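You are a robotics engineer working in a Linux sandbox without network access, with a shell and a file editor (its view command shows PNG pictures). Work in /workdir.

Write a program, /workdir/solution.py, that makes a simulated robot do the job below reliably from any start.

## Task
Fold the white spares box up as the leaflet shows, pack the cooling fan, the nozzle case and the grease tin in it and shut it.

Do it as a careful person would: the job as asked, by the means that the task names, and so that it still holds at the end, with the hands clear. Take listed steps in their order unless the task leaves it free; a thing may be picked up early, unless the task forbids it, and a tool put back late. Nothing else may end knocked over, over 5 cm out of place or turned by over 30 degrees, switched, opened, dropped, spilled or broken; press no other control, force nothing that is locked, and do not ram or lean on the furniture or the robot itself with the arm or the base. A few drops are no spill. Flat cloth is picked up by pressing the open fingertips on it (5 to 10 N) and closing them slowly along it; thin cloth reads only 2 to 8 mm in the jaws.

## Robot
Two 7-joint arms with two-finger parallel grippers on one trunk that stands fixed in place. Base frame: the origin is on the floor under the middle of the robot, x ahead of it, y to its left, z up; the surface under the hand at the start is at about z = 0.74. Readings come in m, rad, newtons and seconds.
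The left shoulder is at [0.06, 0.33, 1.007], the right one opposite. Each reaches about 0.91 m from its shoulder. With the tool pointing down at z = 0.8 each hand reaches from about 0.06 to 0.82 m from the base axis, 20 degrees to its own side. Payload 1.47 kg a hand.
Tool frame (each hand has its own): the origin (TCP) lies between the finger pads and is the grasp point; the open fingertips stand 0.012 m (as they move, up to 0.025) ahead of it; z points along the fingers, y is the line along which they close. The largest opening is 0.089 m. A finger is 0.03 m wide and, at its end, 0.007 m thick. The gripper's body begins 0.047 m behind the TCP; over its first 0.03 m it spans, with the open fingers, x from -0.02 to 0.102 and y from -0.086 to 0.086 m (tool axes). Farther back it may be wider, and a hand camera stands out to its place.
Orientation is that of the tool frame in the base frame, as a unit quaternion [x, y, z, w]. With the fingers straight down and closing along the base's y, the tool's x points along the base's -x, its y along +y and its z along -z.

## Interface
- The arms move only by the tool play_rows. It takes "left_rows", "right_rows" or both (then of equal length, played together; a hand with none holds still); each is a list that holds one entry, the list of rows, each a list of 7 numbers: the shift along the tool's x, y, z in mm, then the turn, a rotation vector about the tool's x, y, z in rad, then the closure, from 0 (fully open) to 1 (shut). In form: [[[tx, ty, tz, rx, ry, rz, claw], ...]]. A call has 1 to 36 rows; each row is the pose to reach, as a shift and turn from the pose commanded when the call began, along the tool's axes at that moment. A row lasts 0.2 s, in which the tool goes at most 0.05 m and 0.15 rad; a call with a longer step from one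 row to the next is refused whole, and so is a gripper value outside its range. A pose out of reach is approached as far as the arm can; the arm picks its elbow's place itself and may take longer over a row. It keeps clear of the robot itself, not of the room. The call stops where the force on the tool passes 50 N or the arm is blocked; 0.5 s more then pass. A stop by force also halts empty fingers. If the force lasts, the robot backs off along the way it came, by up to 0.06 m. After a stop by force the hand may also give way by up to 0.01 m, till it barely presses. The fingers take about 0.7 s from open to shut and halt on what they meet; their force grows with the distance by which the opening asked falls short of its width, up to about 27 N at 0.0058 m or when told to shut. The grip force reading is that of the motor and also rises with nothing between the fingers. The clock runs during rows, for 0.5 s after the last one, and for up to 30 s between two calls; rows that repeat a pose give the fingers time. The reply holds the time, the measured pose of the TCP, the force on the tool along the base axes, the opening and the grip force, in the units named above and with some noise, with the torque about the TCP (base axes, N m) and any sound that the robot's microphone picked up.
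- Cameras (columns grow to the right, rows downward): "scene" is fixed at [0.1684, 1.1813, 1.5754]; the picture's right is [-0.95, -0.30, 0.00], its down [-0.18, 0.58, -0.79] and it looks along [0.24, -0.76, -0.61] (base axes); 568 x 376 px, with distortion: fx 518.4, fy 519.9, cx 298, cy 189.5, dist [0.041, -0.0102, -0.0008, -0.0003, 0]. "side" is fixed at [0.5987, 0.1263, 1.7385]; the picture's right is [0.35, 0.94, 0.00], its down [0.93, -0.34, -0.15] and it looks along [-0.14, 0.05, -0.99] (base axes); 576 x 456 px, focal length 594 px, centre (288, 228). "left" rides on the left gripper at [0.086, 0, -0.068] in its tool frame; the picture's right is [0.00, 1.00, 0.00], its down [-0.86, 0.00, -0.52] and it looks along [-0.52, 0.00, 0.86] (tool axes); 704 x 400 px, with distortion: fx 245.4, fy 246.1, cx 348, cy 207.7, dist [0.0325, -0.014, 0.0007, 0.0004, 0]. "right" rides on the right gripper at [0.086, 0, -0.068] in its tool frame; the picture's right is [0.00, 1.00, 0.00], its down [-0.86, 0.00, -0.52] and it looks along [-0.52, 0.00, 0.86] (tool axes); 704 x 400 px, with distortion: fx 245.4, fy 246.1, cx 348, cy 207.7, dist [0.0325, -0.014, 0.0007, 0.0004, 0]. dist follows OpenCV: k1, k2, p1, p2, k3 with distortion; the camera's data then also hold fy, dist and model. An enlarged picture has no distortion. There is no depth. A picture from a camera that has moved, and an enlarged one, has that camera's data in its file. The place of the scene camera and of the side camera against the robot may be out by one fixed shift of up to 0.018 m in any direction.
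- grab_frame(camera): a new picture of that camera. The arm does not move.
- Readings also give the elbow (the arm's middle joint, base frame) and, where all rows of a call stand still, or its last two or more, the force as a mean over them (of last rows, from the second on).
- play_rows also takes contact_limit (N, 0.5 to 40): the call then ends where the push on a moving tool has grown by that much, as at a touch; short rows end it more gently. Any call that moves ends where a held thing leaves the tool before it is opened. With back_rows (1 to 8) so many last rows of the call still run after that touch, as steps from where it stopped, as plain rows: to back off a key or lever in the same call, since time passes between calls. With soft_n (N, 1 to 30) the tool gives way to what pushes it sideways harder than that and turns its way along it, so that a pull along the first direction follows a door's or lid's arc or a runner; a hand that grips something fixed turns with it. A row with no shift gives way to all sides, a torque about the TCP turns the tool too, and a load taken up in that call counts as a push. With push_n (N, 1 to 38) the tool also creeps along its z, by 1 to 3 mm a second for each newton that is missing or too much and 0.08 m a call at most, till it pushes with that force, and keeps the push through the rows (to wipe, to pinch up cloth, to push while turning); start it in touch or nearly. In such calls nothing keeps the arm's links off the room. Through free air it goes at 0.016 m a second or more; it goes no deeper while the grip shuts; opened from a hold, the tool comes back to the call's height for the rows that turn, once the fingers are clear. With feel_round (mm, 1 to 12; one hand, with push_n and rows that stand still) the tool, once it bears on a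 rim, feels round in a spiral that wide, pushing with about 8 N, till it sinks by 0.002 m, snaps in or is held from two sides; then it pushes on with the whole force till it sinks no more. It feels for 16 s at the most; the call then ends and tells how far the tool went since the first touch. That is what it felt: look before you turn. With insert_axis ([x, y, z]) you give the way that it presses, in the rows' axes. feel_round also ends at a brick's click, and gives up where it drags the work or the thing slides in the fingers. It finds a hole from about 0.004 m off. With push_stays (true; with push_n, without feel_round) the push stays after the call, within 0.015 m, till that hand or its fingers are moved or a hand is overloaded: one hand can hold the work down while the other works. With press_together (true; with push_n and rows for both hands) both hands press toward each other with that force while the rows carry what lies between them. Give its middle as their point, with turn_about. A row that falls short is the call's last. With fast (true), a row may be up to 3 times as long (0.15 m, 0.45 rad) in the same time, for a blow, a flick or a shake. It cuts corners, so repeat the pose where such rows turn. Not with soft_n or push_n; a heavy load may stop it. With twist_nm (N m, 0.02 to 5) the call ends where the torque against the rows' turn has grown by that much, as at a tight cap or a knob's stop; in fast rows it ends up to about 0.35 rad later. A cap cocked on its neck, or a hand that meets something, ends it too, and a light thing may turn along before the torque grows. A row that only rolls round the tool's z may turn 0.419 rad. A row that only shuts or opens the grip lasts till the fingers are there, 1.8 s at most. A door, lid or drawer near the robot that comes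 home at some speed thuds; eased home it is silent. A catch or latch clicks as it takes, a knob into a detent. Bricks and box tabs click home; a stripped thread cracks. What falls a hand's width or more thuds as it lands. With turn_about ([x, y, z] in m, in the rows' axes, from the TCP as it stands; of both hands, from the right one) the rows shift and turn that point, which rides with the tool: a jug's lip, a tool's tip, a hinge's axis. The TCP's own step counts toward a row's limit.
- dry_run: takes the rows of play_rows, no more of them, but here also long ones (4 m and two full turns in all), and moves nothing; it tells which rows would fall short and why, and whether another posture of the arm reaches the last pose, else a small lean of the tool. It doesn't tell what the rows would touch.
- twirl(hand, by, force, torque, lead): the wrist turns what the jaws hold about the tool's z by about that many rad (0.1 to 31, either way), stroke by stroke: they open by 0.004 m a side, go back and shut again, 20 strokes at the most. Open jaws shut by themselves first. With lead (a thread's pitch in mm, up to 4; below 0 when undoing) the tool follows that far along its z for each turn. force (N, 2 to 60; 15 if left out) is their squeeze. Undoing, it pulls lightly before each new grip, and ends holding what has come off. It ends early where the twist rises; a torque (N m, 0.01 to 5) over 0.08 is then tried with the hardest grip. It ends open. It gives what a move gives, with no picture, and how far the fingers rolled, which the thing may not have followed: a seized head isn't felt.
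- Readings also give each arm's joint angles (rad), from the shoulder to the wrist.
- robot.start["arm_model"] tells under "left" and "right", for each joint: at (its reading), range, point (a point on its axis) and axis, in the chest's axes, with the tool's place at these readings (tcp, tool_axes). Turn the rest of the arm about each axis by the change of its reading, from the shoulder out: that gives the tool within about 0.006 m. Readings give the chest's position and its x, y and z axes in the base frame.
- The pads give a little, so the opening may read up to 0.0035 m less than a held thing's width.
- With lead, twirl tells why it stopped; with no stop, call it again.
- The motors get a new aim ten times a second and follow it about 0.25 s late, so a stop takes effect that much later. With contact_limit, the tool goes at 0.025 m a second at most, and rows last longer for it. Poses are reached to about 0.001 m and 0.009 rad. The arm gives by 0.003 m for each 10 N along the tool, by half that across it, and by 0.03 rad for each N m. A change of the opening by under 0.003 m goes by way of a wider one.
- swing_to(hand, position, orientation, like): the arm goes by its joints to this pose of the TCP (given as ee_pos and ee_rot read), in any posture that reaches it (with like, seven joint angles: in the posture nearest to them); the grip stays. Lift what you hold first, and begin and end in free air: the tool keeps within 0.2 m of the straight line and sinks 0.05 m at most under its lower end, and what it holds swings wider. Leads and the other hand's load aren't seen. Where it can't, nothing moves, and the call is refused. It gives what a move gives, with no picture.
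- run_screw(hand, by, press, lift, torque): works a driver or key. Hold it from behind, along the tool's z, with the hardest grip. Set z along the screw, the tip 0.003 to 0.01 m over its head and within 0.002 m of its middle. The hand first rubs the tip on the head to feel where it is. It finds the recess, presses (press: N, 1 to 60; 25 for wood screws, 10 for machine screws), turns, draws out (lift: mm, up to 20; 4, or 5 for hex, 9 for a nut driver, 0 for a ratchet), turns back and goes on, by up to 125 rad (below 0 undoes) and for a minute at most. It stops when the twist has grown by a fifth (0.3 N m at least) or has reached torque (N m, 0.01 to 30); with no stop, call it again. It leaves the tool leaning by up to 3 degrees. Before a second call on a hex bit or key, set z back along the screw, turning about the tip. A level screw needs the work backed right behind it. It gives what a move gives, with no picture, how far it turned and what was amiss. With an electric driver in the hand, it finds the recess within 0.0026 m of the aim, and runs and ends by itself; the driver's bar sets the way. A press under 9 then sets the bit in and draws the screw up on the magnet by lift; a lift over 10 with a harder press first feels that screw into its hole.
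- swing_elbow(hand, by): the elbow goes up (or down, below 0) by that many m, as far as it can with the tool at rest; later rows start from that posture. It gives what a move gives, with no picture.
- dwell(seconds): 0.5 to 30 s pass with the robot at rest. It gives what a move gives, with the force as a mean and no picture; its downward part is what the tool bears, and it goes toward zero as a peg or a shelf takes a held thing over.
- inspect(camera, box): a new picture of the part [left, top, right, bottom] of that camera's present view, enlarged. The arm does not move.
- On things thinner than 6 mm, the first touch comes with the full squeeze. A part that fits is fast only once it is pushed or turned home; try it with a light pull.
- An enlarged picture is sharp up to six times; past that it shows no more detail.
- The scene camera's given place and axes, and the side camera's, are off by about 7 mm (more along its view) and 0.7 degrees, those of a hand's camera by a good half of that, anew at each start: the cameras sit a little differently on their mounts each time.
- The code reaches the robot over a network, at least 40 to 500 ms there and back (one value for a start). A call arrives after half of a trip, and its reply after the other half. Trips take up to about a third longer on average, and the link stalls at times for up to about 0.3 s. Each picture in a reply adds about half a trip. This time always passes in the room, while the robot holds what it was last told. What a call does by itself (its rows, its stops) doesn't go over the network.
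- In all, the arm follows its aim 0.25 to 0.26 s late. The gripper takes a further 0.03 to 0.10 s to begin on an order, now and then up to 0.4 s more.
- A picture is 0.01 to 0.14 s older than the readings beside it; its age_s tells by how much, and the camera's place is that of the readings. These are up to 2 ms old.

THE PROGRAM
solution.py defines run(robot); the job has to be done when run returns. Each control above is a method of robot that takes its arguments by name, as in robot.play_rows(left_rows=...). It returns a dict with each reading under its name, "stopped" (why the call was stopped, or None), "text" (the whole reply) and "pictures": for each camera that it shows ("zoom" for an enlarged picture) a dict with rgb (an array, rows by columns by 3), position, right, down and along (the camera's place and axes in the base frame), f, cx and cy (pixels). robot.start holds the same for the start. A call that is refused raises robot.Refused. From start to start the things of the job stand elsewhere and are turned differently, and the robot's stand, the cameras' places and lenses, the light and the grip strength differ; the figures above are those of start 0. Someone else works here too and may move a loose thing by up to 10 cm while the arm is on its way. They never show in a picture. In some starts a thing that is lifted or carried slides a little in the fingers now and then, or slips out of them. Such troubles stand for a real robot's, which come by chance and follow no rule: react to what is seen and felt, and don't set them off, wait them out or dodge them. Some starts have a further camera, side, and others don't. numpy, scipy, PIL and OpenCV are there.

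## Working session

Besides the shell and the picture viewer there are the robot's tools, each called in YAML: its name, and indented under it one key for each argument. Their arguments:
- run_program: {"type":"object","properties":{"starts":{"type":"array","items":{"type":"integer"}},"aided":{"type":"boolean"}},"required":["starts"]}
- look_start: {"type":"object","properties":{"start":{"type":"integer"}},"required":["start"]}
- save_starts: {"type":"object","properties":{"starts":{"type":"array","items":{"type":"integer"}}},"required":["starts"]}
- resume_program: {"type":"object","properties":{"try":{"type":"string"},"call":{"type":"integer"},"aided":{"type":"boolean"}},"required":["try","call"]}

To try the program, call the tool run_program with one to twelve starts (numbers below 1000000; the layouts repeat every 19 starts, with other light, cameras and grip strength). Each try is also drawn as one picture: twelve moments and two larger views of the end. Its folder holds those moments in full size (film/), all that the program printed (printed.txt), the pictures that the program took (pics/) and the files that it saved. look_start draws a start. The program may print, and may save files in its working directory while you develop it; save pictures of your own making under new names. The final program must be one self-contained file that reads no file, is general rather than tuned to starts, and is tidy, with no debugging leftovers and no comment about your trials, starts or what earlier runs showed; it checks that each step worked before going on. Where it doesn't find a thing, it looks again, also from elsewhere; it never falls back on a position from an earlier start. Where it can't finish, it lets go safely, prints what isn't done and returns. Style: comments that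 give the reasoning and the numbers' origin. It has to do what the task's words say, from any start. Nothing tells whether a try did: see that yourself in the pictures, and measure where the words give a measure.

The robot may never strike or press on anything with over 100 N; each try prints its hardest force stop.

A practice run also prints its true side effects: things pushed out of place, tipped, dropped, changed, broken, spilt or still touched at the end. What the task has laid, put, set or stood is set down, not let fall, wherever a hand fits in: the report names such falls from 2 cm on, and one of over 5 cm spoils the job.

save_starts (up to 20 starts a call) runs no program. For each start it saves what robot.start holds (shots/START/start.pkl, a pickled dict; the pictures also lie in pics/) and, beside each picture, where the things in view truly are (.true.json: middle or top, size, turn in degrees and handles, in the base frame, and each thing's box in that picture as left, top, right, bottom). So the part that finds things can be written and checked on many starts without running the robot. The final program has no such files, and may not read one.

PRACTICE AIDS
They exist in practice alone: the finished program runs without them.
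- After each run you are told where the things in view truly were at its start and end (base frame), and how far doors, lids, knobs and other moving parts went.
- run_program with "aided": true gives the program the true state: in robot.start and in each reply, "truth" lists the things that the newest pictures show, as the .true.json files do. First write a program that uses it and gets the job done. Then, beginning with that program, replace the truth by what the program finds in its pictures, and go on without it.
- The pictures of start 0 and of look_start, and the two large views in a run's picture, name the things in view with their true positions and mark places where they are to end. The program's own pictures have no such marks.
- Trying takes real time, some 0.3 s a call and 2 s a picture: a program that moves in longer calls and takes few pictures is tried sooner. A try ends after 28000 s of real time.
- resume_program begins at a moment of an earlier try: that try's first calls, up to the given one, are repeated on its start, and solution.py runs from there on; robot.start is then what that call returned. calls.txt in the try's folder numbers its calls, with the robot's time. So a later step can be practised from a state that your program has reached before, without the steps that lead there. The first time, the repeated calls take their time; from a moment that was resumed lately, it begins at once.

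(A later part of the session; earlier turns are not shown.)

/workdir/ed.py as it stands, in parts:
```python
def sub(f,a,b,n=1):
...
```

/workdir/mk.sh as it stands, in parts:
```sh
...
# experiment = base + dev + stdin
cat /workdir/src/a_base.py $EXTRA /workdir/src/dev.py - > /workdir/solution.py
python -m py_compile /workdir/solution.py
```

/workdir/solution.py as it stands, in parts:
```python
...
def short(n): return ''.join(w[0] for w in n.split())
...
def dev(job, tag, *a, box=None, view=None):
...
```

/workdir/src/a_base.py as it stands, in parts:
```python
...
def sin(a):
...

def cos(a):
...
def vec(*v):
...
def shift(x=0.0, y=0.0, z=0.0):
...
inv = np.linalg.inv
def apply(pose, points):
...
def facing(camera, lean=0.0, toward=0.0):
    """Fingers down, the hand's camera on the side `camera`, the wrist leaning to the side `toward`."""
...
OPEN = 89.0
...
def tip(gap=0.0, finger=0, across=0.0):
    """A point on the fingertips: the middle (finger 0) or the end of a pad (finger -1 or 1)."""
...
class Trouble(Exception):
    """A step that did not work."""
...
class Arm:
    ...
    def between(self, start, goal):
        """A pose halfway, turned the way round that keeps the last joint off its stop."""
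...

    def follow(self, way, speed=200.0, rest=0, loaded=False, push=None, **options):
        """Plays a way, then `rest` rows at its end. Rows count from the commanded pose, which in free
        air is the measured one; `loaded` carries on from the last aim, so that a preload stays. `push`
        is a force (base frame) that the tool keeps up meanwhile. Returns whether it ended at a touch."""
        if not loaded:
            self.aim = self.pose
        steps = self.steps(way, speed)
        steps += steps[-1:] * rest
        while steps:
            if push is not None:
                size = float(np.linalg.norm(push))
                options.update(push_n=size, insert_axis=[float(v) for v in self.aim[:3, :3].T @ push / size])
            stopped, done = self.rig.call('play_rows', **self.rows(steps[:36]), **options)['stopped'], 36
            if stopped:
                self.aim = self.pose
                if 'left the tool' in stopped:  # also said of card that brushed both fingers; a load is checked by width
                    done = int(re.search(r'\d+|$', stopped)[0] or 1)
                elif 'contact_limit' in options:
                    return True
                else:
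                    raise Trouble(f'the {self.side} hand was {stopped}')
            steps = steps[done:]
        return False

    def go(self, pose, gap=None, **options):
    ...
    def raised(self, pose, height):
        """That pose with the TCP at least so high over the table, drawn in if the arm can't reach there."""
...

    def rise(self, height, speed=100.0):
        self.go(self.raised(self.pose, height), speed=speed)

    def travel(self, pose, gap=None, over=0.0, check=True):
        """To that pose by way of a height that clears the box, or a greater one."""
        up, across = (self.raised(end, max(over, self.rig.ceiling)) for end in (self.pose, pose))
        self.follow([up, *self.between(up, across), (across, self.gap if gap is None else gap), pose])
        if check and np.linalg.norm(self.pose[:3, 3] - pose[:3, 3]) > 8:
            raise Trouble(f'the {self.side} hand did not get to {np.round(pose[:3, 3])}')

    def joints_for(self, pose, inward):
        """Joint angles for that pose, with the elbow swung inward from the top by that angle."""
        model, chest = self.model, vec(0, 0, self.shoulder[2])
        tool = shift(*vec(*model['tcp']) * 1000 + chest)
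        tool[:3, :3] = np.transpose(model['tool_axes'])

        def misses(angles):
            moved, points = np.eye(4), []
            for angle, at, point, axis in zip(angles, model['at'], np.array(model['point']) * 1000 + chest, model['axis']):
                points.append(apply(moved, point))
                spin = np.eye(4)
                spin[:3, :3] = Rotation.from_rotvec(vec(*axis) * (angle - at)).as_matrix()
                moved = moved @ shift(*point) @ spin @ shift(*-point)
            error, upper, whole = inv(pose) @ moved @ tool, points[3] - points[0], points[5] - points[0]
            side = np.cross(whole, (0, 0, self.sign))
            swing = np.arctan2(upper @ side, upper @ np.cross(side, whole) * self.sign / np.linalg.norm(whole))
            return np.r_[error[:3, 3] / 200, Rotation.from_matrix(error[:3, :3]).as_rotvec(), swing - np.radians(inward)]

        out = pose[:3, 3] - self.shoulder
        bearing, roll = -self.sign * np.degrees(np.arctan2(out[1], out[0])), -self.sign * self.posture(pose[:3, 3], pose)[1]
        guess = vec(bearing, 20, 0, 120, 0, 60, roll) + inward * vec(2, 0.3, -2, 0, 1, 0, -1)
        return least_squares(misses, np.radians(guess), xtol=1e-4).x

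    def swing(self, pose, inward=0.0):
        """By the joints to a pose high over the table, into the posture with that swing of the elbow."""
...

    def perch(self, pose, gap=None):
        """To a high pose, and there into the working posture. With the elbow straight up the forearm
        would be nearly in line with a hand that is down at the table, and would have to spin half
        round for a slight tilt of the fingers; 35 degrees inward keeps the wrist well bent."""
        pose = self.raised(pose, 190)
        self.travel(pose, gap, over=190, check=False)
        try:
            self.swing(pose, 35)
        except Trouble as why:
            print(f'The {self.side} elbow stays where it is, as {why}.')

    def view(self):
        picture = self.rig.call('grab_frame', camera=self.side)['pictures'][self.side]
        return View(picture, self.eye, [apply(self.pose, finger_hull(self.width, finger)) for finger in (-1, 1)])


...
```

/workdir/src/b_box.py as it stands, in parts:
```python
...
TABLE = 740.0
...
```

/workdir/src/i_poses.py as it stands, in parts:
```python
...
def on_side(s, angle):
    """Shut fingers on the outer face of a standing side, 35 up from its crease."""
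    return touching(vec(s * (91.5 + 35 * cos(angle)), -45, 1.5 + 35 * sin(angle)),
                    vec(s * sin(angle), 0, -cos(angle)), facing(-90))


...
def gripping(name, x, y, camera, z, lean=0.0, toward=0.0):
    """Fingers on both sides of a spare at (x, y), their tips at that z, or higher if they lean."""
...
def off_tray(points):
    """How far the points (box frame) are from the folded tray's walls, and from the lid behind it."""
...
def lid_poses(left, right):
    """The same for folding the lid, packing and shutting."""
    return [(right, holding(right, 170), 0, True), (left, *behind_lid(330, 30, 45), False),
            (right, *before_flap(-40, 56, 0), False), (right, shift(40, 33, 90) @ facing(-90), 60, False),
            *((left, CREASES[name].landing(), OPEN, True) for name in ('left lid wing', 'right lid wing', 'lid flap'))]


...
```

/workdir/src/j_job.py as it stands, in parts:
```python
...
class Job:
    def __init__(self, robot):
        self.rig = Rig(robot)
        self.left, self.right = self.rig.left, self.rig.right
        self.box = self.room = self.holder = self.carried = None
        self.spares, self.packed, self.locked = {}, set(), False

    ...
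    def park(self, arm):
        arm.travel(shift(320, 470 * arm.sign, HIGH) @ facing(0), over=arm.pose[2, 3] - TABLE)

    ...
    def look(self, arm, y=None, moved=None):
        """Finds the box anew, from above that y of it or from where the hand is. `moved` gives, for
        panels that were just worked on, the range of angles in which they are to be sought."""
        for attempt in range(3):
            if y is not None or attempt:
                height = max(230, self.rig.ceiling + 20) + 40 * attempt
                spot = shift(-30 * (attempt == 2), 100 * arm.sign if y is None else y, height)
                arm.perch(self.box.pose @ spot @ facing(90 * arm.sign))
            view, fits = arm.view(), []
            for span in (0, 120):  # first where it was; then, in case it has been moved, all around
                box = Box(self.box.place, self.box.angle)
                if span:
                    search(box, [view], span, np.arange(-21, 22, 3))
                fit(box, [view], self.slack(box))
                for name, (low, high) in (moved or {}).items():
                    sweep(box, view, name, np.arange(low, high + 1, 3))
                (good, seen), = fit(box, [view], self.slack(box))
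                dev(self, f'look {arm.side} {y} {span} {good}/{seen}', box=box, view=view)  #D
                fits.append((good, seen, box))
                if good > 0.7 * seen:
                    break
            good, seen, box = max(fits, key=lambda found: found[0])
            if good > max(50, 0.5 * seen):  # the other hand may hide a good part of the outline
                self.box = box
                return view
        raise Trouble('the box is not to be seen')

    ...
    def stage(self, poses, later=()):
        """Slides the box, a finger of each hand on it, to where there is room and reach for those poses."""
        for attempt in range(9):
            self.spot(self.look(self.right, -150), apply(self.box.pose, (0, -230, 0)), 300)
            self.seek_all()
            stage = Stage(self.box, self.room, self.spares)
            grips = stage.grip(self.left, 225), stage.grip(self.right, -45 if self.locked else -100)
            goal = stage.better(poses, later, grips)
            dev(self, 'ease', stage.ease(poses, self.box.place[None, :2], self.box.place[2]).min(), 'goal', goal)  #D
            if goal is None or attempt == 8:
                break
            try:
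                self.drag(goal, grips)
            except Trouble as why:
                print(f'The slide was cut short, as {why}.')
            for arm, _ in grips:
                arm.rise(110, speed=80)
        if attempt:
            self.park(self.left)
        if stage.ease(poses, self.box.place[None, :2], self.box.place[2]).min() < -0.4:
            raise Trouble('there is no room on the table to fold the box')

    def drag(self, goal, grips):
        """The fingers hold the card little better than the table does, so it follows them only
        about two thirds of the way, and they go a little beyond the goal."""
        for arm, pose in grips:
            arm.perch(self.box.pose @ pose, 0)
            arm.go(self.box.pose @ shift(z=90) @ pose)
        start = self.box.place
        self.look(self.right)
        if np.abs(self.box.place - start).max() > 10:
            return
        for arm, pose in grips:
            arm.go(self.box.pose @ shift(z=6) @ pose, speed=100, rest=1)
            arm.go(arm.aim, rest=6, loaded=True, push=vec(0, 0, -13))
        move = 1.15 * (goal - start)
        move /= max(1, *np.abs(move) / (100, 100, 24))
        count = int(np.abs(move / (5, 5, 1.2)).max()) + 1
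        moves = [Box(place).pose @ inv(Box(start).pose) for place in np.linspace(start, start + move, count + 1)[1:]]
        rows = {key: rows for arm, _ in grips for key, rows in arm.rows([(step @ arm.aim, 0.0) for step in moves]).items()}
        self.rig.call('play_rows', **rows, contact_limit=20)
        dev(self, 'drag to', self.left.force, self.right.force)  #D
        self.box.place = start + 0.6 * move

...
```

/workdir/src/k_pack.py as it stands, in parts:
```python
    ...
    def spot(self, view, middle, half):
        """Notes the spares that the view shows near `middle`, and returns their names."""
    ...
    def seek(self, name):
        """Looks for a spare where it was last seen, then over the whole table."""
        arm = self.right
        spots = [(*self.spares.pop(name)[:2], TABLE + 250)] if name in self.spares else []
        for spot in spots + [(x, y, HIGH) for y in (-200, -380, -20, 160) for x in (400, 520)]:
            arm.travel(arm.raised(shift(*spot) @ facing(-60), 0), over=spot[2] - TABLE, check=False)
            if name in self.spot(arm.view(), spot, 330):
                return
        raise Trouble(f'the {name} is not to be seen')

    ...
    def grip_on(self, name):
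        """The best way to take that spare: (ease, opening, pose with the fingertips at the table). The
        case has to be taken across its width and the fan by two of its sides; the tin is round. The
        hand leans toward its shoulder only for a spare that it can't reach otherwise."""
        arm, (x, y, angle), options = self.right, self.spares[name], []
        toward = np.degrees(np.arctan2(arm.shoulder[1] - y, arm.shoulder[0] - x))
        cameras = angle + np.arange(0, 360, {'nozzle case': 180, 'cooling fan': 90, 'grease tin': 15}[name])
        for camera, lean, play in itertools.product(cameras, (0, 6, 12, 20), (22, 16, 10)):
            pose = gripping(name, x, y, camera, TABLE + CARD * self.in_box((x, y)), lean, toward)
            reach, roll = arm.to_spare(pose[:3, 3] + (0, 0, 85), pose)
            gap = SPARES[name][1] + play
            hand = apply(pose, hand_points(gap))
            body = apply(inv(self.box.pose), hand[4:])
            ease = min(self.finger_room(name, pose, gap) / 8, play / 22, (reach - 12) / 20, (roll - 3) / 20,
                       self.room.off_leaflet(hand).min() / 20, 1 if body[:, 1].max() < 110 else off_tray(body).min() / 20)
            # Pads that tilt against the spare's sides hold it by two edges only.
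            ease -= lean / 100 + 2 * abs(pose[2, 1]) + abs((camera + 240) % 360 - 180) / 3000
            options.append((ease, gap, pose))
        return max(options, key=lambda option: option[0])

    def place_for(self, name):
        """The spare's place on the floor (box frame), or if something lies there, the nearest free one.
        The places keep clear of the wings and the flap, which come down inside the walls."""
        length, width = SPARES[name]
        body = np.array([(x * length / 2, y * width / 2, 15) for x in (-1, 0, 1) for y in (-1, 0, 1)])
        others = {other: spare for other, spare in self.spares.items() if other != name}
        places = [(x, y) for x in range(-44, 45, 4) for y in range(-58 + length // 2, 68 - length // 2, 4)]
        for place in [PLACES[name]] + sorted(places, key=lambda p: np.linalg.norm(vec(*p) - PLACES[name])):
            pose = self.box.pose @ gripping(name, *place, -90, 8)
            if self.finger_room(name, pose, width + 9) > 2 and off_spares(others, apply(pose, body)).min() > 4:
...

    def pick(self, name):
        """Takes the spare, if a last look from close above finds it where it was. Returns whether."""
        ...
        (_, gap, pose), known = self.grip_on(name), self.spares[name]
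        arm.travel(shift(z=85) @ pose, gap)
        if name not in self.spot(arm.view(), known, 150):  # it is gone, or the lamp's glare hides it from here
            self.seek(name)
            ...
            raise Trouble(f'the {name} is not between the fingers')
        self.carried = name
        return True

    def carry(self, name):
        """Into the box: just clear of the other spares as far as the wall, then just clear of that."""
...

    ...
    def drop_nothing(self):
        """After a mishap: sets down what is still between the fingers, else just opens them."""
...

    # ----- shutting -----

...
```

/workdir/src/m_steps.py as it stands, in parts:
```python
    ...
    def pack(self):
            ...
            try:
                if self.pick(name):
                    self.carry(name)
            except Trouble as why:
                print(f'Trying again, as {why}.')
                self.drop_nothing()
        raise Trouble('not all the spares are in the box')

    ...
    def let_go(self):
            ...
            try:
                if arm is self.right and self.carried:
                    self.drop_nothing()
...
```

```bash
cd /workdir && ls runs/052_start7; sed -n 29,33p runs/052_start7/calls.txt | cut -c1-300; grep -h variant runs/04[89]_*/log.txt runs/050_*/log.txt | cut -c1-130
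```

```text
calls.txt
film
film.png
joints.txt
log.txt
looks.pkl
pics
printed.txt
solution.py
state_end.pkl
state_fold_ears.pkl
state_fold_lid.pkl
state_fold_sides.pkl
state_lock_front.pkl
state_pack.pkl
state_raise_back.pkl
state_survey.pkl
29 87.0 s play_rows
30 89.2 s play_rows
31 91.0 s play_rows
32 93.0 s play_rows
33 95.0 s play_rows
variant 7 {} (400, 110, 0)
variant 15 {} (380, 130, -15)
variant 12 {'push_n': 12} (420, 110, 0)
variant 22 {} (390, 130, -15)
variant shut slow hand [38.8  0.3  0. ] box [31.  0.] [-0.5 -2.6  8. ] [-3.2  0.9  7.9]
variant open hand [-37.8  -2.    0. ] box [-27.   2.] [-1.4 -1.3  7. ] [ 3.7 -0.2  6.7]
variant open tilt hand [39.1 -1.  -0.1] box [30. -3.] [-1.3 -2.2  8.1] [-2.8  0.   6.9]
variant shut tilt hand [-35.7  -1.5   0.3] box [-26.   0.] [-2.1 -3.1  8. ] [3.  0.4 6.6]
variant light hand [39.9 -1.6  0.1] box [22.  0.] [-1.2 -1.4  3.5] [-1.4  0.5  3.4]
variant open full hand [-37.2  -0.8  -0.4] box [-27.   2.] [-1.9 -1.2  8.1] [3.1 0.4 6.4]
variant gap 20 hand [38.1  0.9  0.3] box [31.  0.] [-1.4 -4.2  8.8] [-3.5 -0.6  8.5]
```

```bash
cd /workdir && python - <<'E'
from ed import *
sub('a_base.py',"def follow(self, way, speed=200.0, rest=0, loaded=False, push=None, **options):","def follow(self, way, speed=200.0, rest=0, loaded=False, push=None, strict=True, **options):")
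sub('a_base.py',"""keeps up meanwhile. Returns whether it ended at a touch.\"\"\"""","""keeps up meanwhile. Unless `strict`, it may fall short.
        Returns whether it ended at a touch.\"\"\"""")
sub('a_base.py',"""            steps = steps[done:]
""","""            elif 'out of reach' in self.rig.last['text'] and np.linalg.norm((self.pose - self.aim)[:3, 3]) > 6:
                goal, self.aim = self.aim[:3, 3], self.pose
                if strict:
                    raise Trouble(f'the {self.side} hand does not get to {np.round(goal)}')
                break
            steps = steps[done:]
""")
between('a_base.py','    def rise(self, height','    def joints_for','''    def rise(self, height, speed=100.0):
        self.go(self.raised(self.pose, height), speed=speed, strict=False)

    def travel(self, pose, gap=None, over=0.0, strict=True):
        """To that pose by way of a height that clears the box, or a greater one."""
        up, across = (self.raised(end, max(over, self.rig.ceiling)) for end in (self.pose, pose))
        self.follow([up, *self.between(up, across), (across, self.gap if gap is None else gap), pose], strict=strict)

''')
between('a_base.py','    def perch(self, pose','    def view(self)','''    def perch(self, pose, gap=None, inward=0.0):
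        """To that pose, 190 high at least, and there into a known posture: left to itself, the elbow
        drifts till the shoulder's first joint is at its stop."""
        pose = self.raised(pose, 190)
        self.travel(pose, gap, over=190, strict=False)
        try:
            if self.pose[2, 3] > TABLE + 170:
                self.swing(pose, inward)
        except Trouble as why:
            print(f'The {self.side} elbow stays where it is, as {why}.')

''')
sub('j_job.py',"""                arm.perch(self.box.pose @ spot @ facing(90 * arm.sign))
""","""                # Folding starts from here. With the elbow straight up the forearm would be nearly in line
                # with a hand at the table, and would have to spin half round for a slight tilt of the fingers.
                arm.perch(self.box.pose @ spot @ facing(90 * arm.sign), inward=35)
""")
sub('j_job.py',"@ facing(0), over=arm.pose[2, 3] - TABLE)","@ facing(0), over=arm.pose[2, 3] - TABLE, strict=False)")
sub('j_job.py',"for attempt in range(9):","for attempt in range(13):")
sub('j_job.py',"attempt == 8:","attempt == 12:")
sub('j_job.py',"push=vec(0, 0, -13))","push=vec(0, 0, -10))")
sub('j_job.py','''        move /= max(1, *np.abs(move) / (100, 100, 24))
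        count = int(np.abs(move / (5, 5, 1.2)).max()) + 1
''','''        far = np.linalg.norm(move[:2]) + 3.9 * abs(move[2])  # the left finger's way; faster than 14 mm/s it judders
        move /= max(1, far / 100)
        count = int(min(far, 100) / 2.8) + 1
''')
sub('j_job.py',"contact_limit=20)","contact_limit=28)")
sub('i_poses.py',"vec(s * sin(angle), 0, -cos(angle)), facing(-90))","vec(s * sin(angle), 0, -cos(angle)), facing(-90, 15, -90))")
sub('i_poses.py',"(right, shift(40, 33, 90) @ facing(-90), 60, False)","(right, shift(40, 33, 96) @ facing(90), 60, False)")

sub('k_pack.py',"over=spot[2] - TABLE, check=False)","over=spot[2] - TABLE, strict=False)")
sub('k_pack.py',"ease -= lean / 100 + 2 * abs(pose[2, 1]) + abs((camera + 240) % 360 - 180) / 3000","ease -= lean / 100 + 2 * abs(pose[2, 1]) + (175 - roll) / 2000")
sub('k_pack.py',"gripping(name, *place, -90, 8)","gripping(name, *place, 90, 8)")
sub('k_pack.py',"        arm.travel(shift(z=85) @ pose, gap)\n","        arm.perch(pose, gap)\n        arm.go(shift(z=85) @ pose)\n")
sub('k_pack.py',"        self.carried = name\n","        self.picked_at = arm.pose\n")
between('k_pack.py','    def carry(self, name):','    # ----- shutting','''    def carry(self, name, place):
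        """Into the box: just clear of the other spares as far as the wall, then just clear of that."""
        arm = self.right
        goal, start = self.box.pose @ gripping(name, *place, 90, 72), arm.pose
        way = [shift(z=28) @ start]
        line = np.linspace(start[:3, 3], goal[:3, 3], 40)
        near = np.flatnonzero(off_tray(apply(inv(self.box.pose), line)) < 55)[0]
        if near:
            outside = goal.copy()
            outside[:3, 3] = *line[near, :2], way[0][2, 3]
            way += [*arm.between(way[0], outside), arm.raised(outside, 0)]
        way.append(shift(z=goal[2, 3] - way[-1][2, 3]) @ way[-1])
        arm.follow([*way, *arm.between(way[-1], goal), goal], speed=120)
        dev(self, 'over', name, arm.width, arm.force)  #D
        if arm.width < 12:
            raise Trouble(f'the {name} slipped out of the fingers')
        arm.go(shift(z=-33) @ goal, speed=60)
        self.set_down(24)
        self.spares[name] = vec(*apply(self.box.pose, (*place, 0))[:2], self.box.place[2] + 90)
        self.packed.add(name)

    def set_down(self, highest):
        """Lowers what the right hand holds till it touches. Lets go if the fingertips are then no higher
        than `highest`: a spare that has slid down in the grip touches early, but not as early as on another."""
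        arm = self.right
        arm.go(shift(z=TABLE + 2 - apply(arm.pose, tip(arm.width))[2]) @ arm.pose, speed=20, contact_limit=3)
        height = apply(arm.pose, tip(arm.width))[2] - TABLE
        dev(self, 'set down', height, arm.width, arm.force)  #D
        if height > highest:
            raise Trouble('the spare does not get down')
        arm.go(arm.pose, arm.width + 9, rest=3)
        self.picked_at = None
        arm.rise(110, speed=80)

    def put_back(self):
        """After a mishap: what is still between the fingers goes back to where it was taken from."""
        arm = self.right
        if self.picked_at is not None and arm.width > 12:
            arm.rise(100, speed=60)
            arm.follow([*arm.between(arm.pose, arm.raised(self.picked_at, 100)), arm.raised(self.picked_at, 100),
                        shift(z=30) @ self.picked_at], speed=100, strict=False)
            self.set_down(45)
        else:
            self.picked_at = None
            arm.go(arm.pose, min(OPEN, arm.width + 10), rest=2)
            arm.rise(110, speed=60)

''')
sub('m_steps.py',"""                if self.pick(name):
                    self.carry(name)
""","""                place = self.place_for(name)
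                if self.pick(name):
                    self.carry(name, place)
""")
sub('m_steps.py','self.drop_nothing()','self.put_back()',0)
sub('m_steps.py','if arm is self.right and self.carried:','if arm is self.right and self.picked_at is not None:')
sub('j_job.py','self.holder = self.carried = None','self.holder = self.picked_at = None')
E
python mk.py; grep -n "carried\|check=" src/*.py; python t9.py 0 2 13 16
```

```text
1649 lines
src/m_steps.py:58:            # The easiest first, and of those the nearest: it makes room, and nothing is carried over it.
0 [536.  269.7  13.5] n3 -> [466. 258. -15.] [8far 0.4 6roll 0.5 2spare 0.8] -> [410. 154. -12.] [0far 0.7 o-spare 0.9] 15s
2 [405.8 211.5  20.6] n3 -> [402. 170. -12.] [5near 0.2 4leaf 0.3 3near 0.4] -> None [0far 0.5 5leaf 0.6] 6s
13 [369.8 271.6 -35.6] n3 -> [442. 242.  -9.] [8far 0.6 3near 0.7 5near 0.7] -> [442. 122.  -3.] [] 14s
16 [370.  208.2  16.7] n2 -> [458.   2.  12.] [] -> None [4near 0.7] 6s
```

run_program:
  starts: [0,13,1,2,7,4,5,6]
  aided: true

```text
start 0: the program ran to its end; ended at 1163 s after 405 calls; force stops 0; side effects: none; picture: runs/053_start0/film.png
truly, at the start (base frame, m): white spares box middle [0.535, 0.269, 0.741], turned 14.0 degrees; cooling fan middle [0.458, 0.011, 0.75], turned 165.0 degrees; white spares box inside top [0.534, 0.271, 0.743], turned 14.0 degrees; nozzle case middle [0.419, -0.096, 0.75], turned 26.0 degrees; grease tin middle [0.587, -0.072, 0.75], turned -88.0 degrees; white spares box left back ear middle [0.397, 0.345, 0.741], turned to 0.0 degrees (shut 90.0, open 0.0); white spares box left side middle [0.422, 0.242, 0.741], turned to 0.0 degrees (shut 90.0, open 0.0); white spares box back wall middle [0.51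, 0.372, 0.741], turned to -0.0 degrees (shut 90.0, open 0.0); white spares box left lid wing middle [0.382, 0.449, 0.741], turned to 0.0 degrees (shut 90.0, open 0.0); white spares box left front ear middle [0.447, 0.137, 0.741], turned to -0.0 degrees (shut 90.0, open 0.0); white spares box lid middle [0.486, 0.471, 0.741], turned to 0.0 degrees (shut 90.0, open 0.0); white spares box front wall middle [0.56, 0.166, 0.741], turned to -0.0 degrees (shut 90.0, open 0.0); white spares box wall top middle [0.566, 0.139, 0.741], turned to -0.0 degrees (shut 90.0, open 0.0); white spares box right back ear middle [0.622, 0.399, 0.741], turned to 0.0 degrees (shut 90.0, open 0.0); white spares box right side middle [0.648, 0.297, 0.741], turned to 0.0 degrees (shut 90.0, open 0.0); white spares box inner wall middle [0.573, 0.112, 0.741], turned to 0.0 degrees (shut 90.0, open 0.0)
truly, at the end (base frame, m): white spares box middle [0.425, 0.18, 0.741], turned -13.0 degrees; cooling fan middle [0.46, 0.145, 0.753], turned 167.0 degrees; white spares box inside top [0.425, 0.182, 0.743], turned -13.0 degrees; nozzle case middle [0.387, 0.19, 0.753], turned 78.0 degrees; grease tin middle [0.475, 0.204, 0.753], turned -40.0 degrees; white spares box left back ear middle [0.38, 0.271, 0.765], turned to 89.8 degrees (shut 90.0, open 0.0); white spares box back wall middle [0.443, 0.261, 0.766], turned to 87.5 degrees (shut 90.0, open 0.0); white spares box left lid wing middle [0.344, 0.203, 0.771], turned to 98.9 degrees (shut 90.0, open 0.0); white spares box left side middle [0.336, 0.2, 0.766], turned to 91.3 degrees (shut 90.0, open 0.0); white spares box lid middle [0.426, 0.187, 0.79], turned to 92.9 degrees (shut 90.0, open 0.0); white spares box right back ear middle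 [0.505, 0.243, 0.766], turned to 89.4 degrees (shut 90.0, open 0.0)
truly, parts that move: white spares box left back ear turns from 90 (shut) to 0 (open) degrees: 0 at the start, -54.3 to 160.5 on the way, 89.8 at the end; white spares box left side turns from 90 (shut) to 0 (open) degrees: 0 at the start, 0 to 153.3 on the way, 91.3 at the end; white spares box back wall turns from 90 (shut) to 0 (open) degrees: -0 at the start, -2.1 to 90.8 on the way, 87.5 at the end; white spares box left lid wing turns from 90 (shut) to 0 (open) degrees: 0 at the start, 0 to 165.4 on the way, 98.9 at the end; white spares box left front ear turns from 90 (shut) to 0 (open) degrees: -0 at the start, -54.3 to 165.1 on the way, 89.6 at the end; white spares box lid turns from 90 (shut) to 0 (open) degrees: 0 at the start, -0.3 to 92.9 on the way, 92.9 at the end; white spares box front wall turns from 90 (shut) to 0 (open) degrees: -0 at the start, -0 to 91 on the way, 89.4 at the end; white spares box wall top turns from 90 (shut) to 0 (open) degrees: -0 at the start, -0 to 96.4 on the way, 90.3 at the end
Trying again more lightly, as the right hand was stopped in row 5 (right hand): the arm was blocked (hand on something outside); the commanded pose is now the measured one.
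The box is folded, packed and shut.

start 13: the program ran to its end; ended at 1160 s after 400 calls; force stops 1, the hardest at 50 N; side effects: none; picture: runs/053_start13/film.png
truly, at the start (base frame, m): white spares box middle [0.37, 0.273, 0.741], turned -36.0 degrees; cooling fan middle [0.278, -0.05, 0.75], turned -24.0 degrees; white spares box inside top [0.371, 0.274, 0.743], turned -36.0 degrees; nozzle case middle [0.529, -0.1, 0.75], turned 139.0 degrees; grease tin middle [0.415, -0.005, 0.75], turned 0.0 degrees; white spares box right back ear middle [0.526, 0.291, 0.741], turned to 0.0 degrees (shut 90.0, open 0.0); white spares box back wall middle [0.432, 0.359, 0.741], turned to -0.0 degrees (shut 90.0, open 0.0); white spares box right side middle [0.465, 0.205, 0.741], turned to 0.0 degrees (shut 90.0, open 0.0); white spares box right lid wing middle [0.579, 0.382, 0.741], turned to 0.0 degrees (shut 90.0, open 0.0); white spares box lid middle [0.491, 0.441, 0.741], turned to 0.0 degrees (shut 90.0, open 0.0); white spares box left back ear middle [0.338, 0.426, 0.741], turned to 0.0 degrees (shut 90.0, open 0.0); white spares box right front ear middle [0.402, 0.118, 0.741], turned to -0.0 degrees (shut 90.0, open 0.0); white spares box left side middle [0.276, 0.34, 0.741], turned to 0.0 degrees (shut 90.0, open 0.0); white spares box front wall middle [0.308, 0.186, 0.741], turned to -0.0 degrees (shut 90.0, open 0.0); white spares box left lid wing middle [0.407, 0.505, 0.741], turned to 0.0 degrees (shut 90.0, open 0.0); leaflet middle [0.742, 0.233, 0.873], turned -95.0 degrees
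truly, at the end (base frame, m): white spares box middle [0.419, 0.175, 0.741], turned -11.0 degrees; cooling fan middle [0.453, 0.139, 0.753], turned -11.0 degrees; white spares box inside top [0.419, 0.177, 0.743], turned -11.0 degrees; nozzle case middle [0.38, 0.182, 0.753], turned -101.0 degrees; grease tin middle [0.463, 0.198, 0.753], turned 34.0 degrees; white spares box left back ear middle [0.371, 0.264, 0.766], turned to 91.0 degrees (shut 90.0, open 0.0); white spares box back wall middle [0.435, 0.256, 0.766], turned to 87.5 degrees (shut 90.0, open 0.0); white spares box left lid wing middle [0.337, 0.195, 0.773], turned to 98.8 degrees (shut 90.0, open 0.0); white spares box lid middle [0.42, 0.182, 0.792], turned to 91.4 degrees (shut 90.0, open 0.0); white spares box left side middle [0.329, 0.193, 0.766], turned to 90.4 degrees (shut 90.0, open 0.0); white spares box right back ear middle [0.497, 0.239, 0.766], turned to 90.2 degrees (shut 90.0, open 0.0)
truly, parts that move: white spares box right back ear turns from 90 (shut) to 0 (open) degrees: 0 at the start, -27.9 to 162.5 on the way, 90.2 at the end; white spares box back wall turns from 90 (shut) to 0 (open) degrees: -0 at the start, -2.1 to 90.8 on the way, 87.5 at the end; white spares box right side turns from 90 (shut) to 0 (open) degrees: 0 at the start, 0 to 146.7 on the way, 89.2 at the end; white spares box right lid wing turns from 90 (shut) to 0 (open) degrees: 0 at the start, 0 to 166.9 on the way, 99.9 at the end; white spares box lid turns from 90 (shut) to 0 (open) degrees: 0 at the start, -0.5 to 91.4 on the way, 91.4 at the end; white spares box left back ear turns from 90 (shut) to 0 (open) degrees: 0 at the start, -44.9 to 166.2 on the way, 91 at the end; white spares box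 right front ear turns from 90 (shut) to 0 (open) degrees: -0 at the start, -27.9 to 167.5 on the way, 89.6 at the end; white spares box left side turns from 90 (shut) to 0 (open) degrees: 0 at the start, 0 to 150.7 on the way, 90.4 at the end
Trying again more lightly, as the right hand was stopped in row 6 (right hand): the force on the tool passed its limit at 50 N (the readings are from after the stop); the commanded pose is now the measured one.
Trying again, as the right hand was stopped in row 4 (right hand): the arm was blocked (hand on something outside); the commanded pose is now the measured one.
The box is folded, packed and shut.

start 1: the program ran to its end; ended at 1015 s after 355 calls; force stops 0; side effects: none; picture: runs/053_start1/film.png
truly, at the start (base frame, m): white spares box middle [0.416, 0.174, 0.741], turned -18.0 degrees; cooling fan middle [0.593, -0.062, 0.75], turned -159.0 degrees; white spares box inside top [0.416, 0.175, 0.743], turned -18.0 degrees; nozzle case middle [0.4, -0.119, 0.75], turned 39.0 degrees; grease tin middle [0.296, -0.165, 0.75], turned -157.0 degrees; white spares box right side middle [0.526, 0.137, 0.741], turned to 0.0 degrees (shut 90.0, open 0.0); white spares box front wall middle [0.382, 0.073, 0.741], turned to -0.0 degrees (shut 90.0, open 0.0); white spares box wall top middle [0.374, 0.046, 0.741], turned to -0.0 degrees (shut 90.0, open 0.0); white spares box right front ear middle [0.492, 0.035, 0.741], turned to -0.0 degrees (shut 90.0, open 0.0); white spares box back wall middle [0.449, 0.275, 0.741], turned to -0.0 degrees (shut 90.0, open 0.0); white spares box inner wall middle [0.365, 0.02, 0.741], turned to 0.0 degrees (shut 90.0, open 0.0); white spares box left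 side middle [0.305, 0.21, 0.741], turned to 0.0 degrees (shut 90.0, open 0.0); white spares box right back ear middle [0.559, 0.238, 0.741], turned to 0.0 degrees (shut 90.0, open 0.0); white spares box left front ear middle [0.272, 0.108, 0.741], turned to -0.0 degrees (shut 90.0, open 0.0); white spares box left back ear middle [0.339, 0.311, 0.741], turned to 0.0 degrees (shut 90.0, open 0.0); white spares box lid middle [0.481, 0.371, 0.741], turned to 0.0 degrees (shut 90.0, open 0.0)
truly, at the end (base frame, m): white spares box middle [0.438, 0.134, 0.741], turned -1.0 degrees; cooling fan middle [0.477, 0.108, 0.753], turned -91.0 degrees; white spares box inside top [0.438, 0.136, 0.743], turned -1.0 degrees; nozzle case middle [0.396, 0.131, 0.753], turned 89.0 degrees; grease tin middle [0.479, 0.164, 0.753], turned -104.0 degrees; white spares box left back ear middle [0.376, 0.214, 0.766], turned to 89.7 degrees (shut 90.0, open 0.0); white spares box back wall middle [0.44, 0.217, 0.766], turned to 87.5 degrees (shut 90.0, open 0.0)
truly, parts that move: white spares box right side turns from 90 (shut) to 0 (open) degrees: 0 at the start, 0 to 146.5 on the way, 89.2 at the end; white spares box front wall turns from 90 (shut) to 0 (open) degrees: -0 at the start, -0 to 91 on the way, 89.4 at the end; white spares box wall top turns from 90 (shut) to 0 (open) degrees: -0 at the start, -0 to 97.8 on the way, 88.9 at the end; white spares box right front ear turns from 90 (shut) to 0 (open) degrees: -0 at the start, -27.9 to 165 on the way, 89.6 at the end; white spares box back wall turns from 90 (shut) to 0 (open) degrees: -0 at the start, -0.1 to 90.8 on the way, 87.5 at the end; white spares box inner wall turns from 90 (shut) to 0 (open) degrees: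 0 at the start, 0 to 109.8 on the way, 90.3 at the end; white spares box left side turns from 90 (shut) to 0 (open) degrees: 0 at the start, 0 to 147.3 on the way, 89.2 at the end; white spares box right back ear turns from 90 (shut) to 0 (open) degrees: 0 at the start, -27.9 to 162.1 on the way, 89.4 at the end
Trying again, as the grease tin is not between the fingers.
The box is folded, packed and shut.

start 2: the program ran to its end; ended at 1097 s after 379 calls; force stops 0; side effects: none; picture: runs/053_start2/film.png
truly, at the start (base frame, m): white spares box middle [0.405, 0.212, 0.741], turned 21.0 degrees; cooling fan middle [0.244, -0.019, 0.75], turned -126.0 degrees; white spares box inside top [0.404, 0.213, 0.743], turned 21.0 degrees; nozzle case middle [0.512, -0.135, 0.75], turned 144.0 degrees; grease tin middle [0.332, -0.07, 0.75], turned -63.0 degrees; white spares box right side middle [0.513, 0.253, 0.741], turned to 0.0 degrees (shut 90.0, open 0.0); white spares box right back ear middle [0.476, 0.351, 0.741], turned to 0.0 degrees (shut 90.0, open 0.0); white spares box back wall middle [0.367, 0.311, 0.741], turned to -0.0 degrees (shut 90.0, open 0.0); leaflet middle [0.695, 0.239, 0.873], turned -100.0 degrees; white spares box right front ear middle [0.551, 0.152, 0.741], turned to -0.0 degrees (shut 90.0, open 0.0); white spares box front wall middle [0.442, 0.112, 0.741], turned to -0.0 degrees (shut 90.0, open 0.0); white spares box right lid wing middle [0.429, 0.446, 0.741], turned to 0.0 degrees (shut 90.0, open 0.0); white spares box wall top middle [0.452, 0.086, 0.741], turned to -0.0 degrees (shut 90.0, open 0.0); white spares box lid middle [0.331, 0.406, 0.741], turned to 0.0 degrees (shut 90.0, open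 0.0); white spares box left side middle [0.296, 0.171, 0.741], turned to 0.0 degrees (shut 90.0, open 0.0); white spares box left back ear middle [0.259, 0.27, 0.741], turned to 0.0 degrees (shut 90.0, open 0.0)
truly, at the end (base frame, m): white spares box middle [0.399, 0.166, 0.741], turned -11.0 degrees; cooling fan middle [0.435, 0.128, 0.753], turned -101.0 degrees; white spares box inside top [0.4, 0.168, 0.743], turned -11.0 degrees; nozzle case middle [0.361, 0.172, 0.753], turned -100.0 degrees; grease tin middle [0.448, 0.192, 0.753], turned -28.0 degrees; white spares box left back ear middle [0.351, 0.254, 0.766], turned to 90.9 degrees (shut 90.0, open 0.0); white spares box back wall middle [0.414, 0.247, 0.766], turned to 87.5 degrees (shut 90.0, open 0.0); white spares box left lid wing middle [0.317, 0.185, 0.772], turned to 98.2 degrees (shut 90.0, open 0.0); white spares box lid middle [0.401, 0.173, 0.791], turned to 92.2 degrees (shut 90.0, open 0.0); white spares box right back ear middle [0.477, 0.231, 0.766], turned to 90.6 degrees (shut 90.0, open 0.0); white spares box left side middle [0.309, 0.183, 0.766], turned to 90.1 degrees (shut 90.0, open 0.0)
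truly, parts that move: white spares box right side turns from 90 (shut) to 0 (open) degrees: 0 at the start, 0 to 145.7 on the way, 89.2 at the end; white spares box right back ear turns from 90 (shut) to 0 (open) degrees: 0 at the start, -26.8 to 164.4 on the way, 90.6 at the end; white spares box back wall turns from 90 (shut) to 0 (open) degrees: -0 at the start, -0.1 to 90.7 on the way, 87.5 at the end; white spares box right front ear turns from 90 (shut) to 0 (open) degrees: -0 at the start, -26.8 to 162.9 on the way, 89.6 at the end; white spares box front wall turns from 90 (shut) to 0 (open) degrees: -0 at the start, -0 to 91 on the way, 89.4 at the end; white spares box right lid wing turns from 90 (shut) to 0 (open) degrees: 0 at the start, 0 to 168.4 on the way, 100.9 at the end; white spares box wall top turns from 90 (shut) to 0 (open) degrees: -0 at the start, -0 to 98.6 on the way, 89.7 at the end; white spares box lid turns from 90 (shut) to 0 (open) degrees: 0 at the start, -0.7 to 92.2 on the way, 92.2 at the end
Trying again, as the right hand was stopped in row 4 (right hand): the arm was blocked (hand on something outside); the commanded pose is now the measured one.
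The box is folded, packed and shut.

start 7: the program ran to its end; ended at 564 s after 176 calls; force stops 0; side effects: none; picture: runs/053_start7/film.png
truly, at the start (base frame, m): white spares box middle [0.358, 0.106, 0.741], turned -19.0 degrees; cooling fan middle [0.328, -0.163, 0.75], turned -169.0 degrees; white spares box inside top [0.359, 0.108, 0.743], turned -19.0 degrees; nozzle case middle [0.463, -0.193, 0.75], turned -66.0 degrees; grease tin middle [0.553, -0.102, 0.75], turned 126.0 degrees; white spares box right side middle [0.468, 0.067, 0.741], turned to 0.0 degrees (shut 90.0, open 0.0); white spares box back wall middle [0.394, 0.206, 0.741], turned to -0.0 degrees (shut 90.0, open 0.0); white spares box front wall middle [0.323, 0.006, 0.741], turned to -0.0 degrees (shut 90.0, open 0.0); white spares box left side middle [0.249, 0.145, 0.741], turned to 0.0 degrees (shut 90.0, open 0.0); white spares box wall top middle [0.314, -0.02, 0.741], turned to -0.0 degrees (shut 90.0, open 0.0); white spares box right back ear middle [0.503, 0.167, 0.741], turned to 0.0 degrees (shut 90.0, open 0.0); white spares box right front ear middle [0.432, -0.034, 0.741], turned to -0.0 degrees (shut 90.0, open 0.0); white spares box inner wall middle [0.304, -0.046, 0.741], turned to 0.0 degrees (shut 90.0, open 0.0); white spares box left back ear middle [0.284, 0.245, 0.741], turned to 0.0 degrees (shut 90.0, open 0.0); white spares box left front ear middle [0.213, 0.044, 0.741], turned to -0.0 degrees (shut 90.0, open 0.0); white spares box lid middle [0.427, 0.302, 0.741], turned to 0.0 degrees (shut 90.0, open 0.0)
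truly, at the end (base frame, m): white spares box middle [0.393, 0.1, 0.741], turned -15.0 degrees; cooling fan middle [0.328, -0.163, 0.75], turned -169.0 degrees; white spares box inside top [0.394, 0.102, 0.743], turned -15.0 degrees; nozzle case middle [0.463, -0.193, 0.75], turned -66.0 degrees; grease tin middle [0.553, -0.102, 0.75], turned 126.0 degrees; white spares box left lid wing middle [0.344, 0.331, 0.742], turned to 0.1 degrees (shut 90.0, open 0.0); white spares box lid flap middle [0.47, 0.394, 0.742], turned to 0.0 degrees (shut 90.0, open 0.0); white spares box lid middle [0.445, 0.301, 0.742], turned to -0.0 degrees (shut 90.0, open 0.0); white spares box left back ear middle [0.35, 0.188, 0.765], turned to 98.3 degrees (shut 90.0, open 0.0); white spares box back wall middle [0.42, 0.203, 0.742], turned to 0.0 degrees (shut 90.0, open 0.0)
truly, parts that move: white spares box right side turns from 90 (shut) to 0 (open) degrees: 0 at the start, 0 to 145.5 on the way, 87.4 at the end; white spares box back wall turns from 90 (shut) to 0 (open) degrees: -0 at the start, -0.1 to 0.4 on the way, 0 at the end; white spares box front wall turns from 90 (shut) to 0 (open) degrees: -0 at the start, -0 to 91 on the way, 51.7 at the end; white spares box left side turns from 90 (shut) to 0 (open) degrees: 0 at the start, 0 to 152.1 on the way, 91.4 at the end; white spares box wall top turns from 90 (shut) to 0 (open) degrees: -0 at the start, -0 to 98.4 on the way, 52.3 at the end; white spares box right back ear turns from 90 (shut) to 0 (open) degrees: 0 at the start, -26.3 to 164 on the way, 97.7 at the end; white spares box right front ear turns from 90 (shut) to 0 (open) degrees: -0 at the start, -26.3 to 166.2 on the way, 95.9 at the end; white spares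 box inner wall turns from 90 (shut) to 0 (open) degrees: 0 at the start, 0 to 52.3 on the way, 24.5 at the end
Trying again, as the right hand does not get to [380.  29. 778.].
Trying again, as the right hand does not get to [379.  26. 778.].
Trying again, as the right hand does not get to [379.  27. 778.].
Stopped, as the front wall does not lock. Not done: locking the front wall, folding the wings and the flap, raising the back wall, packing the spares, shutting the lid.

start 4: the program ran to its end; ended at 1071 s after 349 calls; force stops 0; side effects: none; picture: runs/053_start4/film.png
truly, at the start (base frame, m): white spares box middle [0.469, 0.116, 0.741], turned 38.0 degrees; cooling fan middle [0.387, -0.103, 0.75], turned -36.0 degrees; white spares box inside top [0.468, 0.118, 0.743], turned 38.0 degrees; nozzle case middle [0.515, -0.176, 0.75], turned -35.0 degrees; grease tin middle [0.638, -0.088, 0.75], turned 43.0 degrees; white spares box back wall middle [0.403, 0.2, 0.741], turned to -0.0 degrees (shut 90.0, open 0.0); white spares box left side middle [0.378, 0.044, 0.741], turned to 0.0 degrees (shut 90.0, open 0.0); white spares box right side middle [0.56, 0.188, 0.741], turned to -0.0 degrees (shut 90.0, open 0.0); white spares box left back ear middle [0.312, 0.127, 0.741], turned to 0.0 degrees (shut 90.0, open 0.0); white spares box front wall middle [0.535, 0.033, 0.741], turned to -0.0 degrees (shut 90.0, open 0.0); white spares box right back ear middle [0.495, 0.271, 0.741], turned to 0.0 degrees (shut 90.0, open 0.0); white spares box wall top middle [0.552, 0.011, 0.741], turned to -0.0 degrees (shut 90.0, open 0.0); white spares box lid middle [0.341, 0.279, 0.741], turned to -0.0 degrees (shut 90.0, open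 0.0); white spares box left front ear middle [0.444, -0.04, 0.741], turned to -0.0 degrees (shut 90.0, open 0.0); white spares box right front ear middle [0.627, 0.104, 0.741], turned to -0.0 degrees (shut 90.0, open 0.0); white spares box inner wall middle [0.569, -0.011, 0.741], turned to -0.0 degrees (shut 90.0, open 0.0)
truly, at the end (base frame, m): white spares box middle [0.471, 0.111, 0.741], turned 2.0 degrees; cooling fan middle [0.511, 0.085, 0.753], turned 1.0 degrees; white spares box inside top [0.471, 0.112, 0.743], turned 2.0 degrees; nozzle case middle [0.429, 0.111, 0.753], turned 92.0 degrees; grease tin middle [0.509, 0.143, 0.753], turned 105.0 degrees; white spares box left back ear middle [0.404, 0.187, 0.766], turned to 91.0 degrees (shut 90.0, open 0.0)
truly, parts that move: white spares box back wall turns from 90 (shut) to 0 (open) degrees: -0 at the start, -0.2 to 90.8 on the way, 87.4 at the end; white spares box left side turns from 90 (shut) to 0 (open) degrees: 0 at the start, 0 to 148.8 on the way, 89.7 at the end; white spares box right side turns from 90 (shut) to 0 (open) degrees: -0 at the start, -0 to 146.5 on the way, 89.1 at the end; white spares box left back ear turns from 90 (shut) to 0 (open) degrees: 0 at the start, -37.5 to 165.7 on the way, 91 at the end; white spares box front wall turns from 90 (shut) to 0 (open) degrees: -0 at the start, -0 to 91 on the way, 89.4 at the end; white spares box right back ear turns from 90 (shut) to 0 (open) degrees: 0 at the start, -27.9 to 160.7 on the way, 90.4 at the end; white spares box wall top turns from 90 (shut) to 0 (open) degrees: -0 at the start, -0 to 98.7 on the way, 89 at the end; white spares box lid turns from 90 (shut) to 0 (open) degrees: -0 at the start, -0.3 to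 91 on the way, 91 at the end
The box is folded, packed and shut.

start 5: the program ran to its end; ended at 989 s after 322 calls; force stops 0; side effects: none; picture: runs/053_start5/film.png
truly, at the start (base frame, m): white spares box middle [0.569, -0.021, 0.741], turned -1.0 degrees; cooling fan middle [0.386, -0.23, 0.75], turned 165.0 degrees; white spares box inside top [0.569, -0.019, 0.743], turned -1.0 degrees; nozzle case middle [0.691, -0.26, 0.75], turned 52.0 degrees; grease tin middle [0.457, -0.285, 0.75], turned 176.0 degrees; white spares box left back ear middle [0.455, 0.087, 0.741], turned to 0.0 degrees (shut 90.0, open 0.0); white spares box left lid wing middle [0.467, 0.192, 0.741], turned to 0.0 degrees (shut 90.0, open 0.0); white spares box left side middle [0.453, -0.019, 0.741], turned to 0.0 degrees (shut 90.0, open 0.0); white spares box back wall middle [0.571, 0.086, 0.741], turned to -0.0 degrees (shut 90.0, open 0.0); white spares box lid middle [0.573, 0.187, 0.741], turned to 0.0 degrees (shut 90.0, open 0.0); white spares box inner wall middle [0.566, -0.182, 0.741], turned to 0.0 degrees (shut 90.0, open 0.0); white spares box wall top middle [0.566, -0.155, 0.741], turned to -0.0 degrees (shut 90.0, open 0.0); white spares box left front ear middle [0.451, -0.126, 0.741], turned to -0.0 degrees (shut 90.0, open 0.0); white spares box lid flap middle [0.574, 0.283, 0.741], turned to 0.0 degrees (shut 90.0, open 0.0); white spares box right back ear middle [0.687, 0.083, 0.741], turned to 0.0 degrees (shut 90.0, open 0.0); white spares box front wall middle [0.567, -0.127, 0.741], turned to -0.0 degrees (shut 90.0, open 0.0)
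truly, at the end (base frame, m): white spares box middle [0.52, 0.012, 0.741], turned -1.0 degrees; cooling fan middle [0.559, -0.02, 0.753], turned -90.0 degrees; white spares box inside top [0.52, 0.014, 0.743], turned -1.0 degrees; nozzle case middle [0.481, 0.01, 0.753], turned 90.0 degrees; grease tin middle [0.558, 0.042, 0.753], turned -94.0 degrees
truly, parts that move: white spares box left back ear turns from 90 (shut) to 0 (open) degrees: 0 at the start, -27.9 to 165.8 on the way, 91 at the end; white spares box left lid wing turns from 90 (shut) to 0 (open) degrees: 0 at the start, 0 to 160.2 on the way, 95.8 at the end; white spares box left side turns from 90 (shut) to 0 (open) degrees: 0 at the start, 0 to 146.7 on the way, 89.5 at the end; white spares box back wall turns from 90 (shut) to 0 (open) degrees: -0 at the start, -0.2 to 90.8 on the way, 87.6 at the end; white spares box lid turns from 90 (shut) to 0 (open) degrees: 0 at the start, -0.3 to 92.6 on the way, 92.6 at the end; white spares box inner wall turns from 90 (shut) to 0 (open) degrees: 0 at the start, 0 to 108.8 on the way, 88.7 at the end; white spares box wall top turns from 90 (shut) to 0 (open) degrees: -0 at the start, -0 to 98.5 on the way, 90.4 at the end; white spares box left front ear turns from 90 (shut) to 0 (open) degrees: -0 at the start, -27.9 to 165.7 on the way, 89.6 at the end
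The box is folded, packed and shut.

start 6: the program ran to its end; ended at 1102 s after 351 calls; force stops 0; side effects: none; picture: runs/053_start6/film.png
truly, at the start (base frame, m): white spares box middle [0.409, 0.208, 0.741], turned 7.0 degrees; cooling fan middle [0.272, -0.102, 0.75], turned 169.0 degrees; white spares box inside top [0.409, 0.21, 0.743], turned 7.0 degrees; nozzle case middle [0.393, -0.054, 0.75], turned 1.0 degrees; grease tin middle [0.56, -0.118, 0.75], turned 163.0 degrees; white spares box inner wall middle [0.429, 0.048, 0.741], turned to 0.0 degrees (shut 90.0, open 0.0); white spares box wall top middle [0.426, 0.075, 0.741], turned to -0.0 degrees (shut 90.0, open 0.0); white spares box back wall middle [0.396, 0.314, 0.741], turned to -0.0 degrees (shut 90.0, open 0.0); white spares box front wall middle [0.423, 0.103, 0.741], turned to -0.0 degrees (shut 90.0, open 0.0); white spares box left back ear middle [0.281, 0.299, 0.741], turned to 0.0 degrees (shut 90.0, open 0.0); white spares box left side middle [0.294, 0.194, 0.741], turned to 0.0 degrees (shut 90.0, open 0.0); white spares box left front ear middle [0.308, 0.087, 0.741], turned to -0.0 degrees (shut 90.0, open 0.0); white spares box right front ear middle [0.538, 0.116, 0.741], turned to -0.0 degrees (shut 90.0, open 0.0); white spares box right back ear middle [0.511, 0.328, 0.741], turned to 0.0 degrees (shut 90.0, open 0.0); white spares box right side middle [0.525, 0.223, 0.741], turned to 0.0 degrees (shut 90.0, open 0.0); white spares box lid middle [0.383, 0.414, 0.741], turned to 0.0 degrees (shut 90.0, open 0.0)
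truly, at the end (base frame, m): white spares box middle [0.442, 0.123, 0.741], turned -2.0 degrees; cooling fan middle [0.482, 0.094, 0.753], turned 178.0 degrees; white spares box inside top [0.442, 0.125, 0.743], turned -2.0 degrees; nozzle case middle [0.405, 0.124, 0.753], turned 88.0 degrees; grease tin middle [0.485, 0.154, 0.753], turned -177.0 degrees; white spares box left back ear middle [0.381, 0.203, 0.765], turned to 90.8 degrees (shut 90.0, open 0.0); white spares box back wall middle [0.445, 0.206, 0.766], turned to 87.5 degrees (shut 90.0, open 0.0)
truly, parts that move: white spares box inner wall turns from 90 (shut) to 0 (open) degrees: 0 at the start, 0 to 109 on the way, 89.9 at the end; white spares box wall top turns from 90 (shut) to 0 (open) degrees: -0 at the start, -0 to 98.4 on the way, 89.3 at the end; white spares box back wall turns from 90 (shut) to 0 (open) degrees: -0 at the start, -0.6 to 90.8 on the way, 87.5 at the end; white spares box front wall turns from 90 (shut) to 0 (open) degrees: -0 at the start, -0 to 91 on the way, 89.4 at the end; white spares box left back ear turns from 90 (shut) to 0 (open) degrees: 0 at the start, -50.4 to 160.6 on the way, 90.8 at the end; white spares box left side turns from 90 (shut) to 0 (open) degrees: 0 at the start, 0 to 152.2 on the way, 91.2 at the end; white spares box left front ear turns from 90 (shut) to 0 (open) degrees: -0 at the start, -50.5 to 166.5 on the way, 89.6 at the end; white spares box right front ear turns from 90 (shut) to 0 (open) degrees: -0 at the start, -27.9 to 167.3 on the way, 89.6 at the end
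Trying again, as play_rows was refused: row 1 steps farther than a row can; nothing moved.
The box is folded, packed and shut.
```

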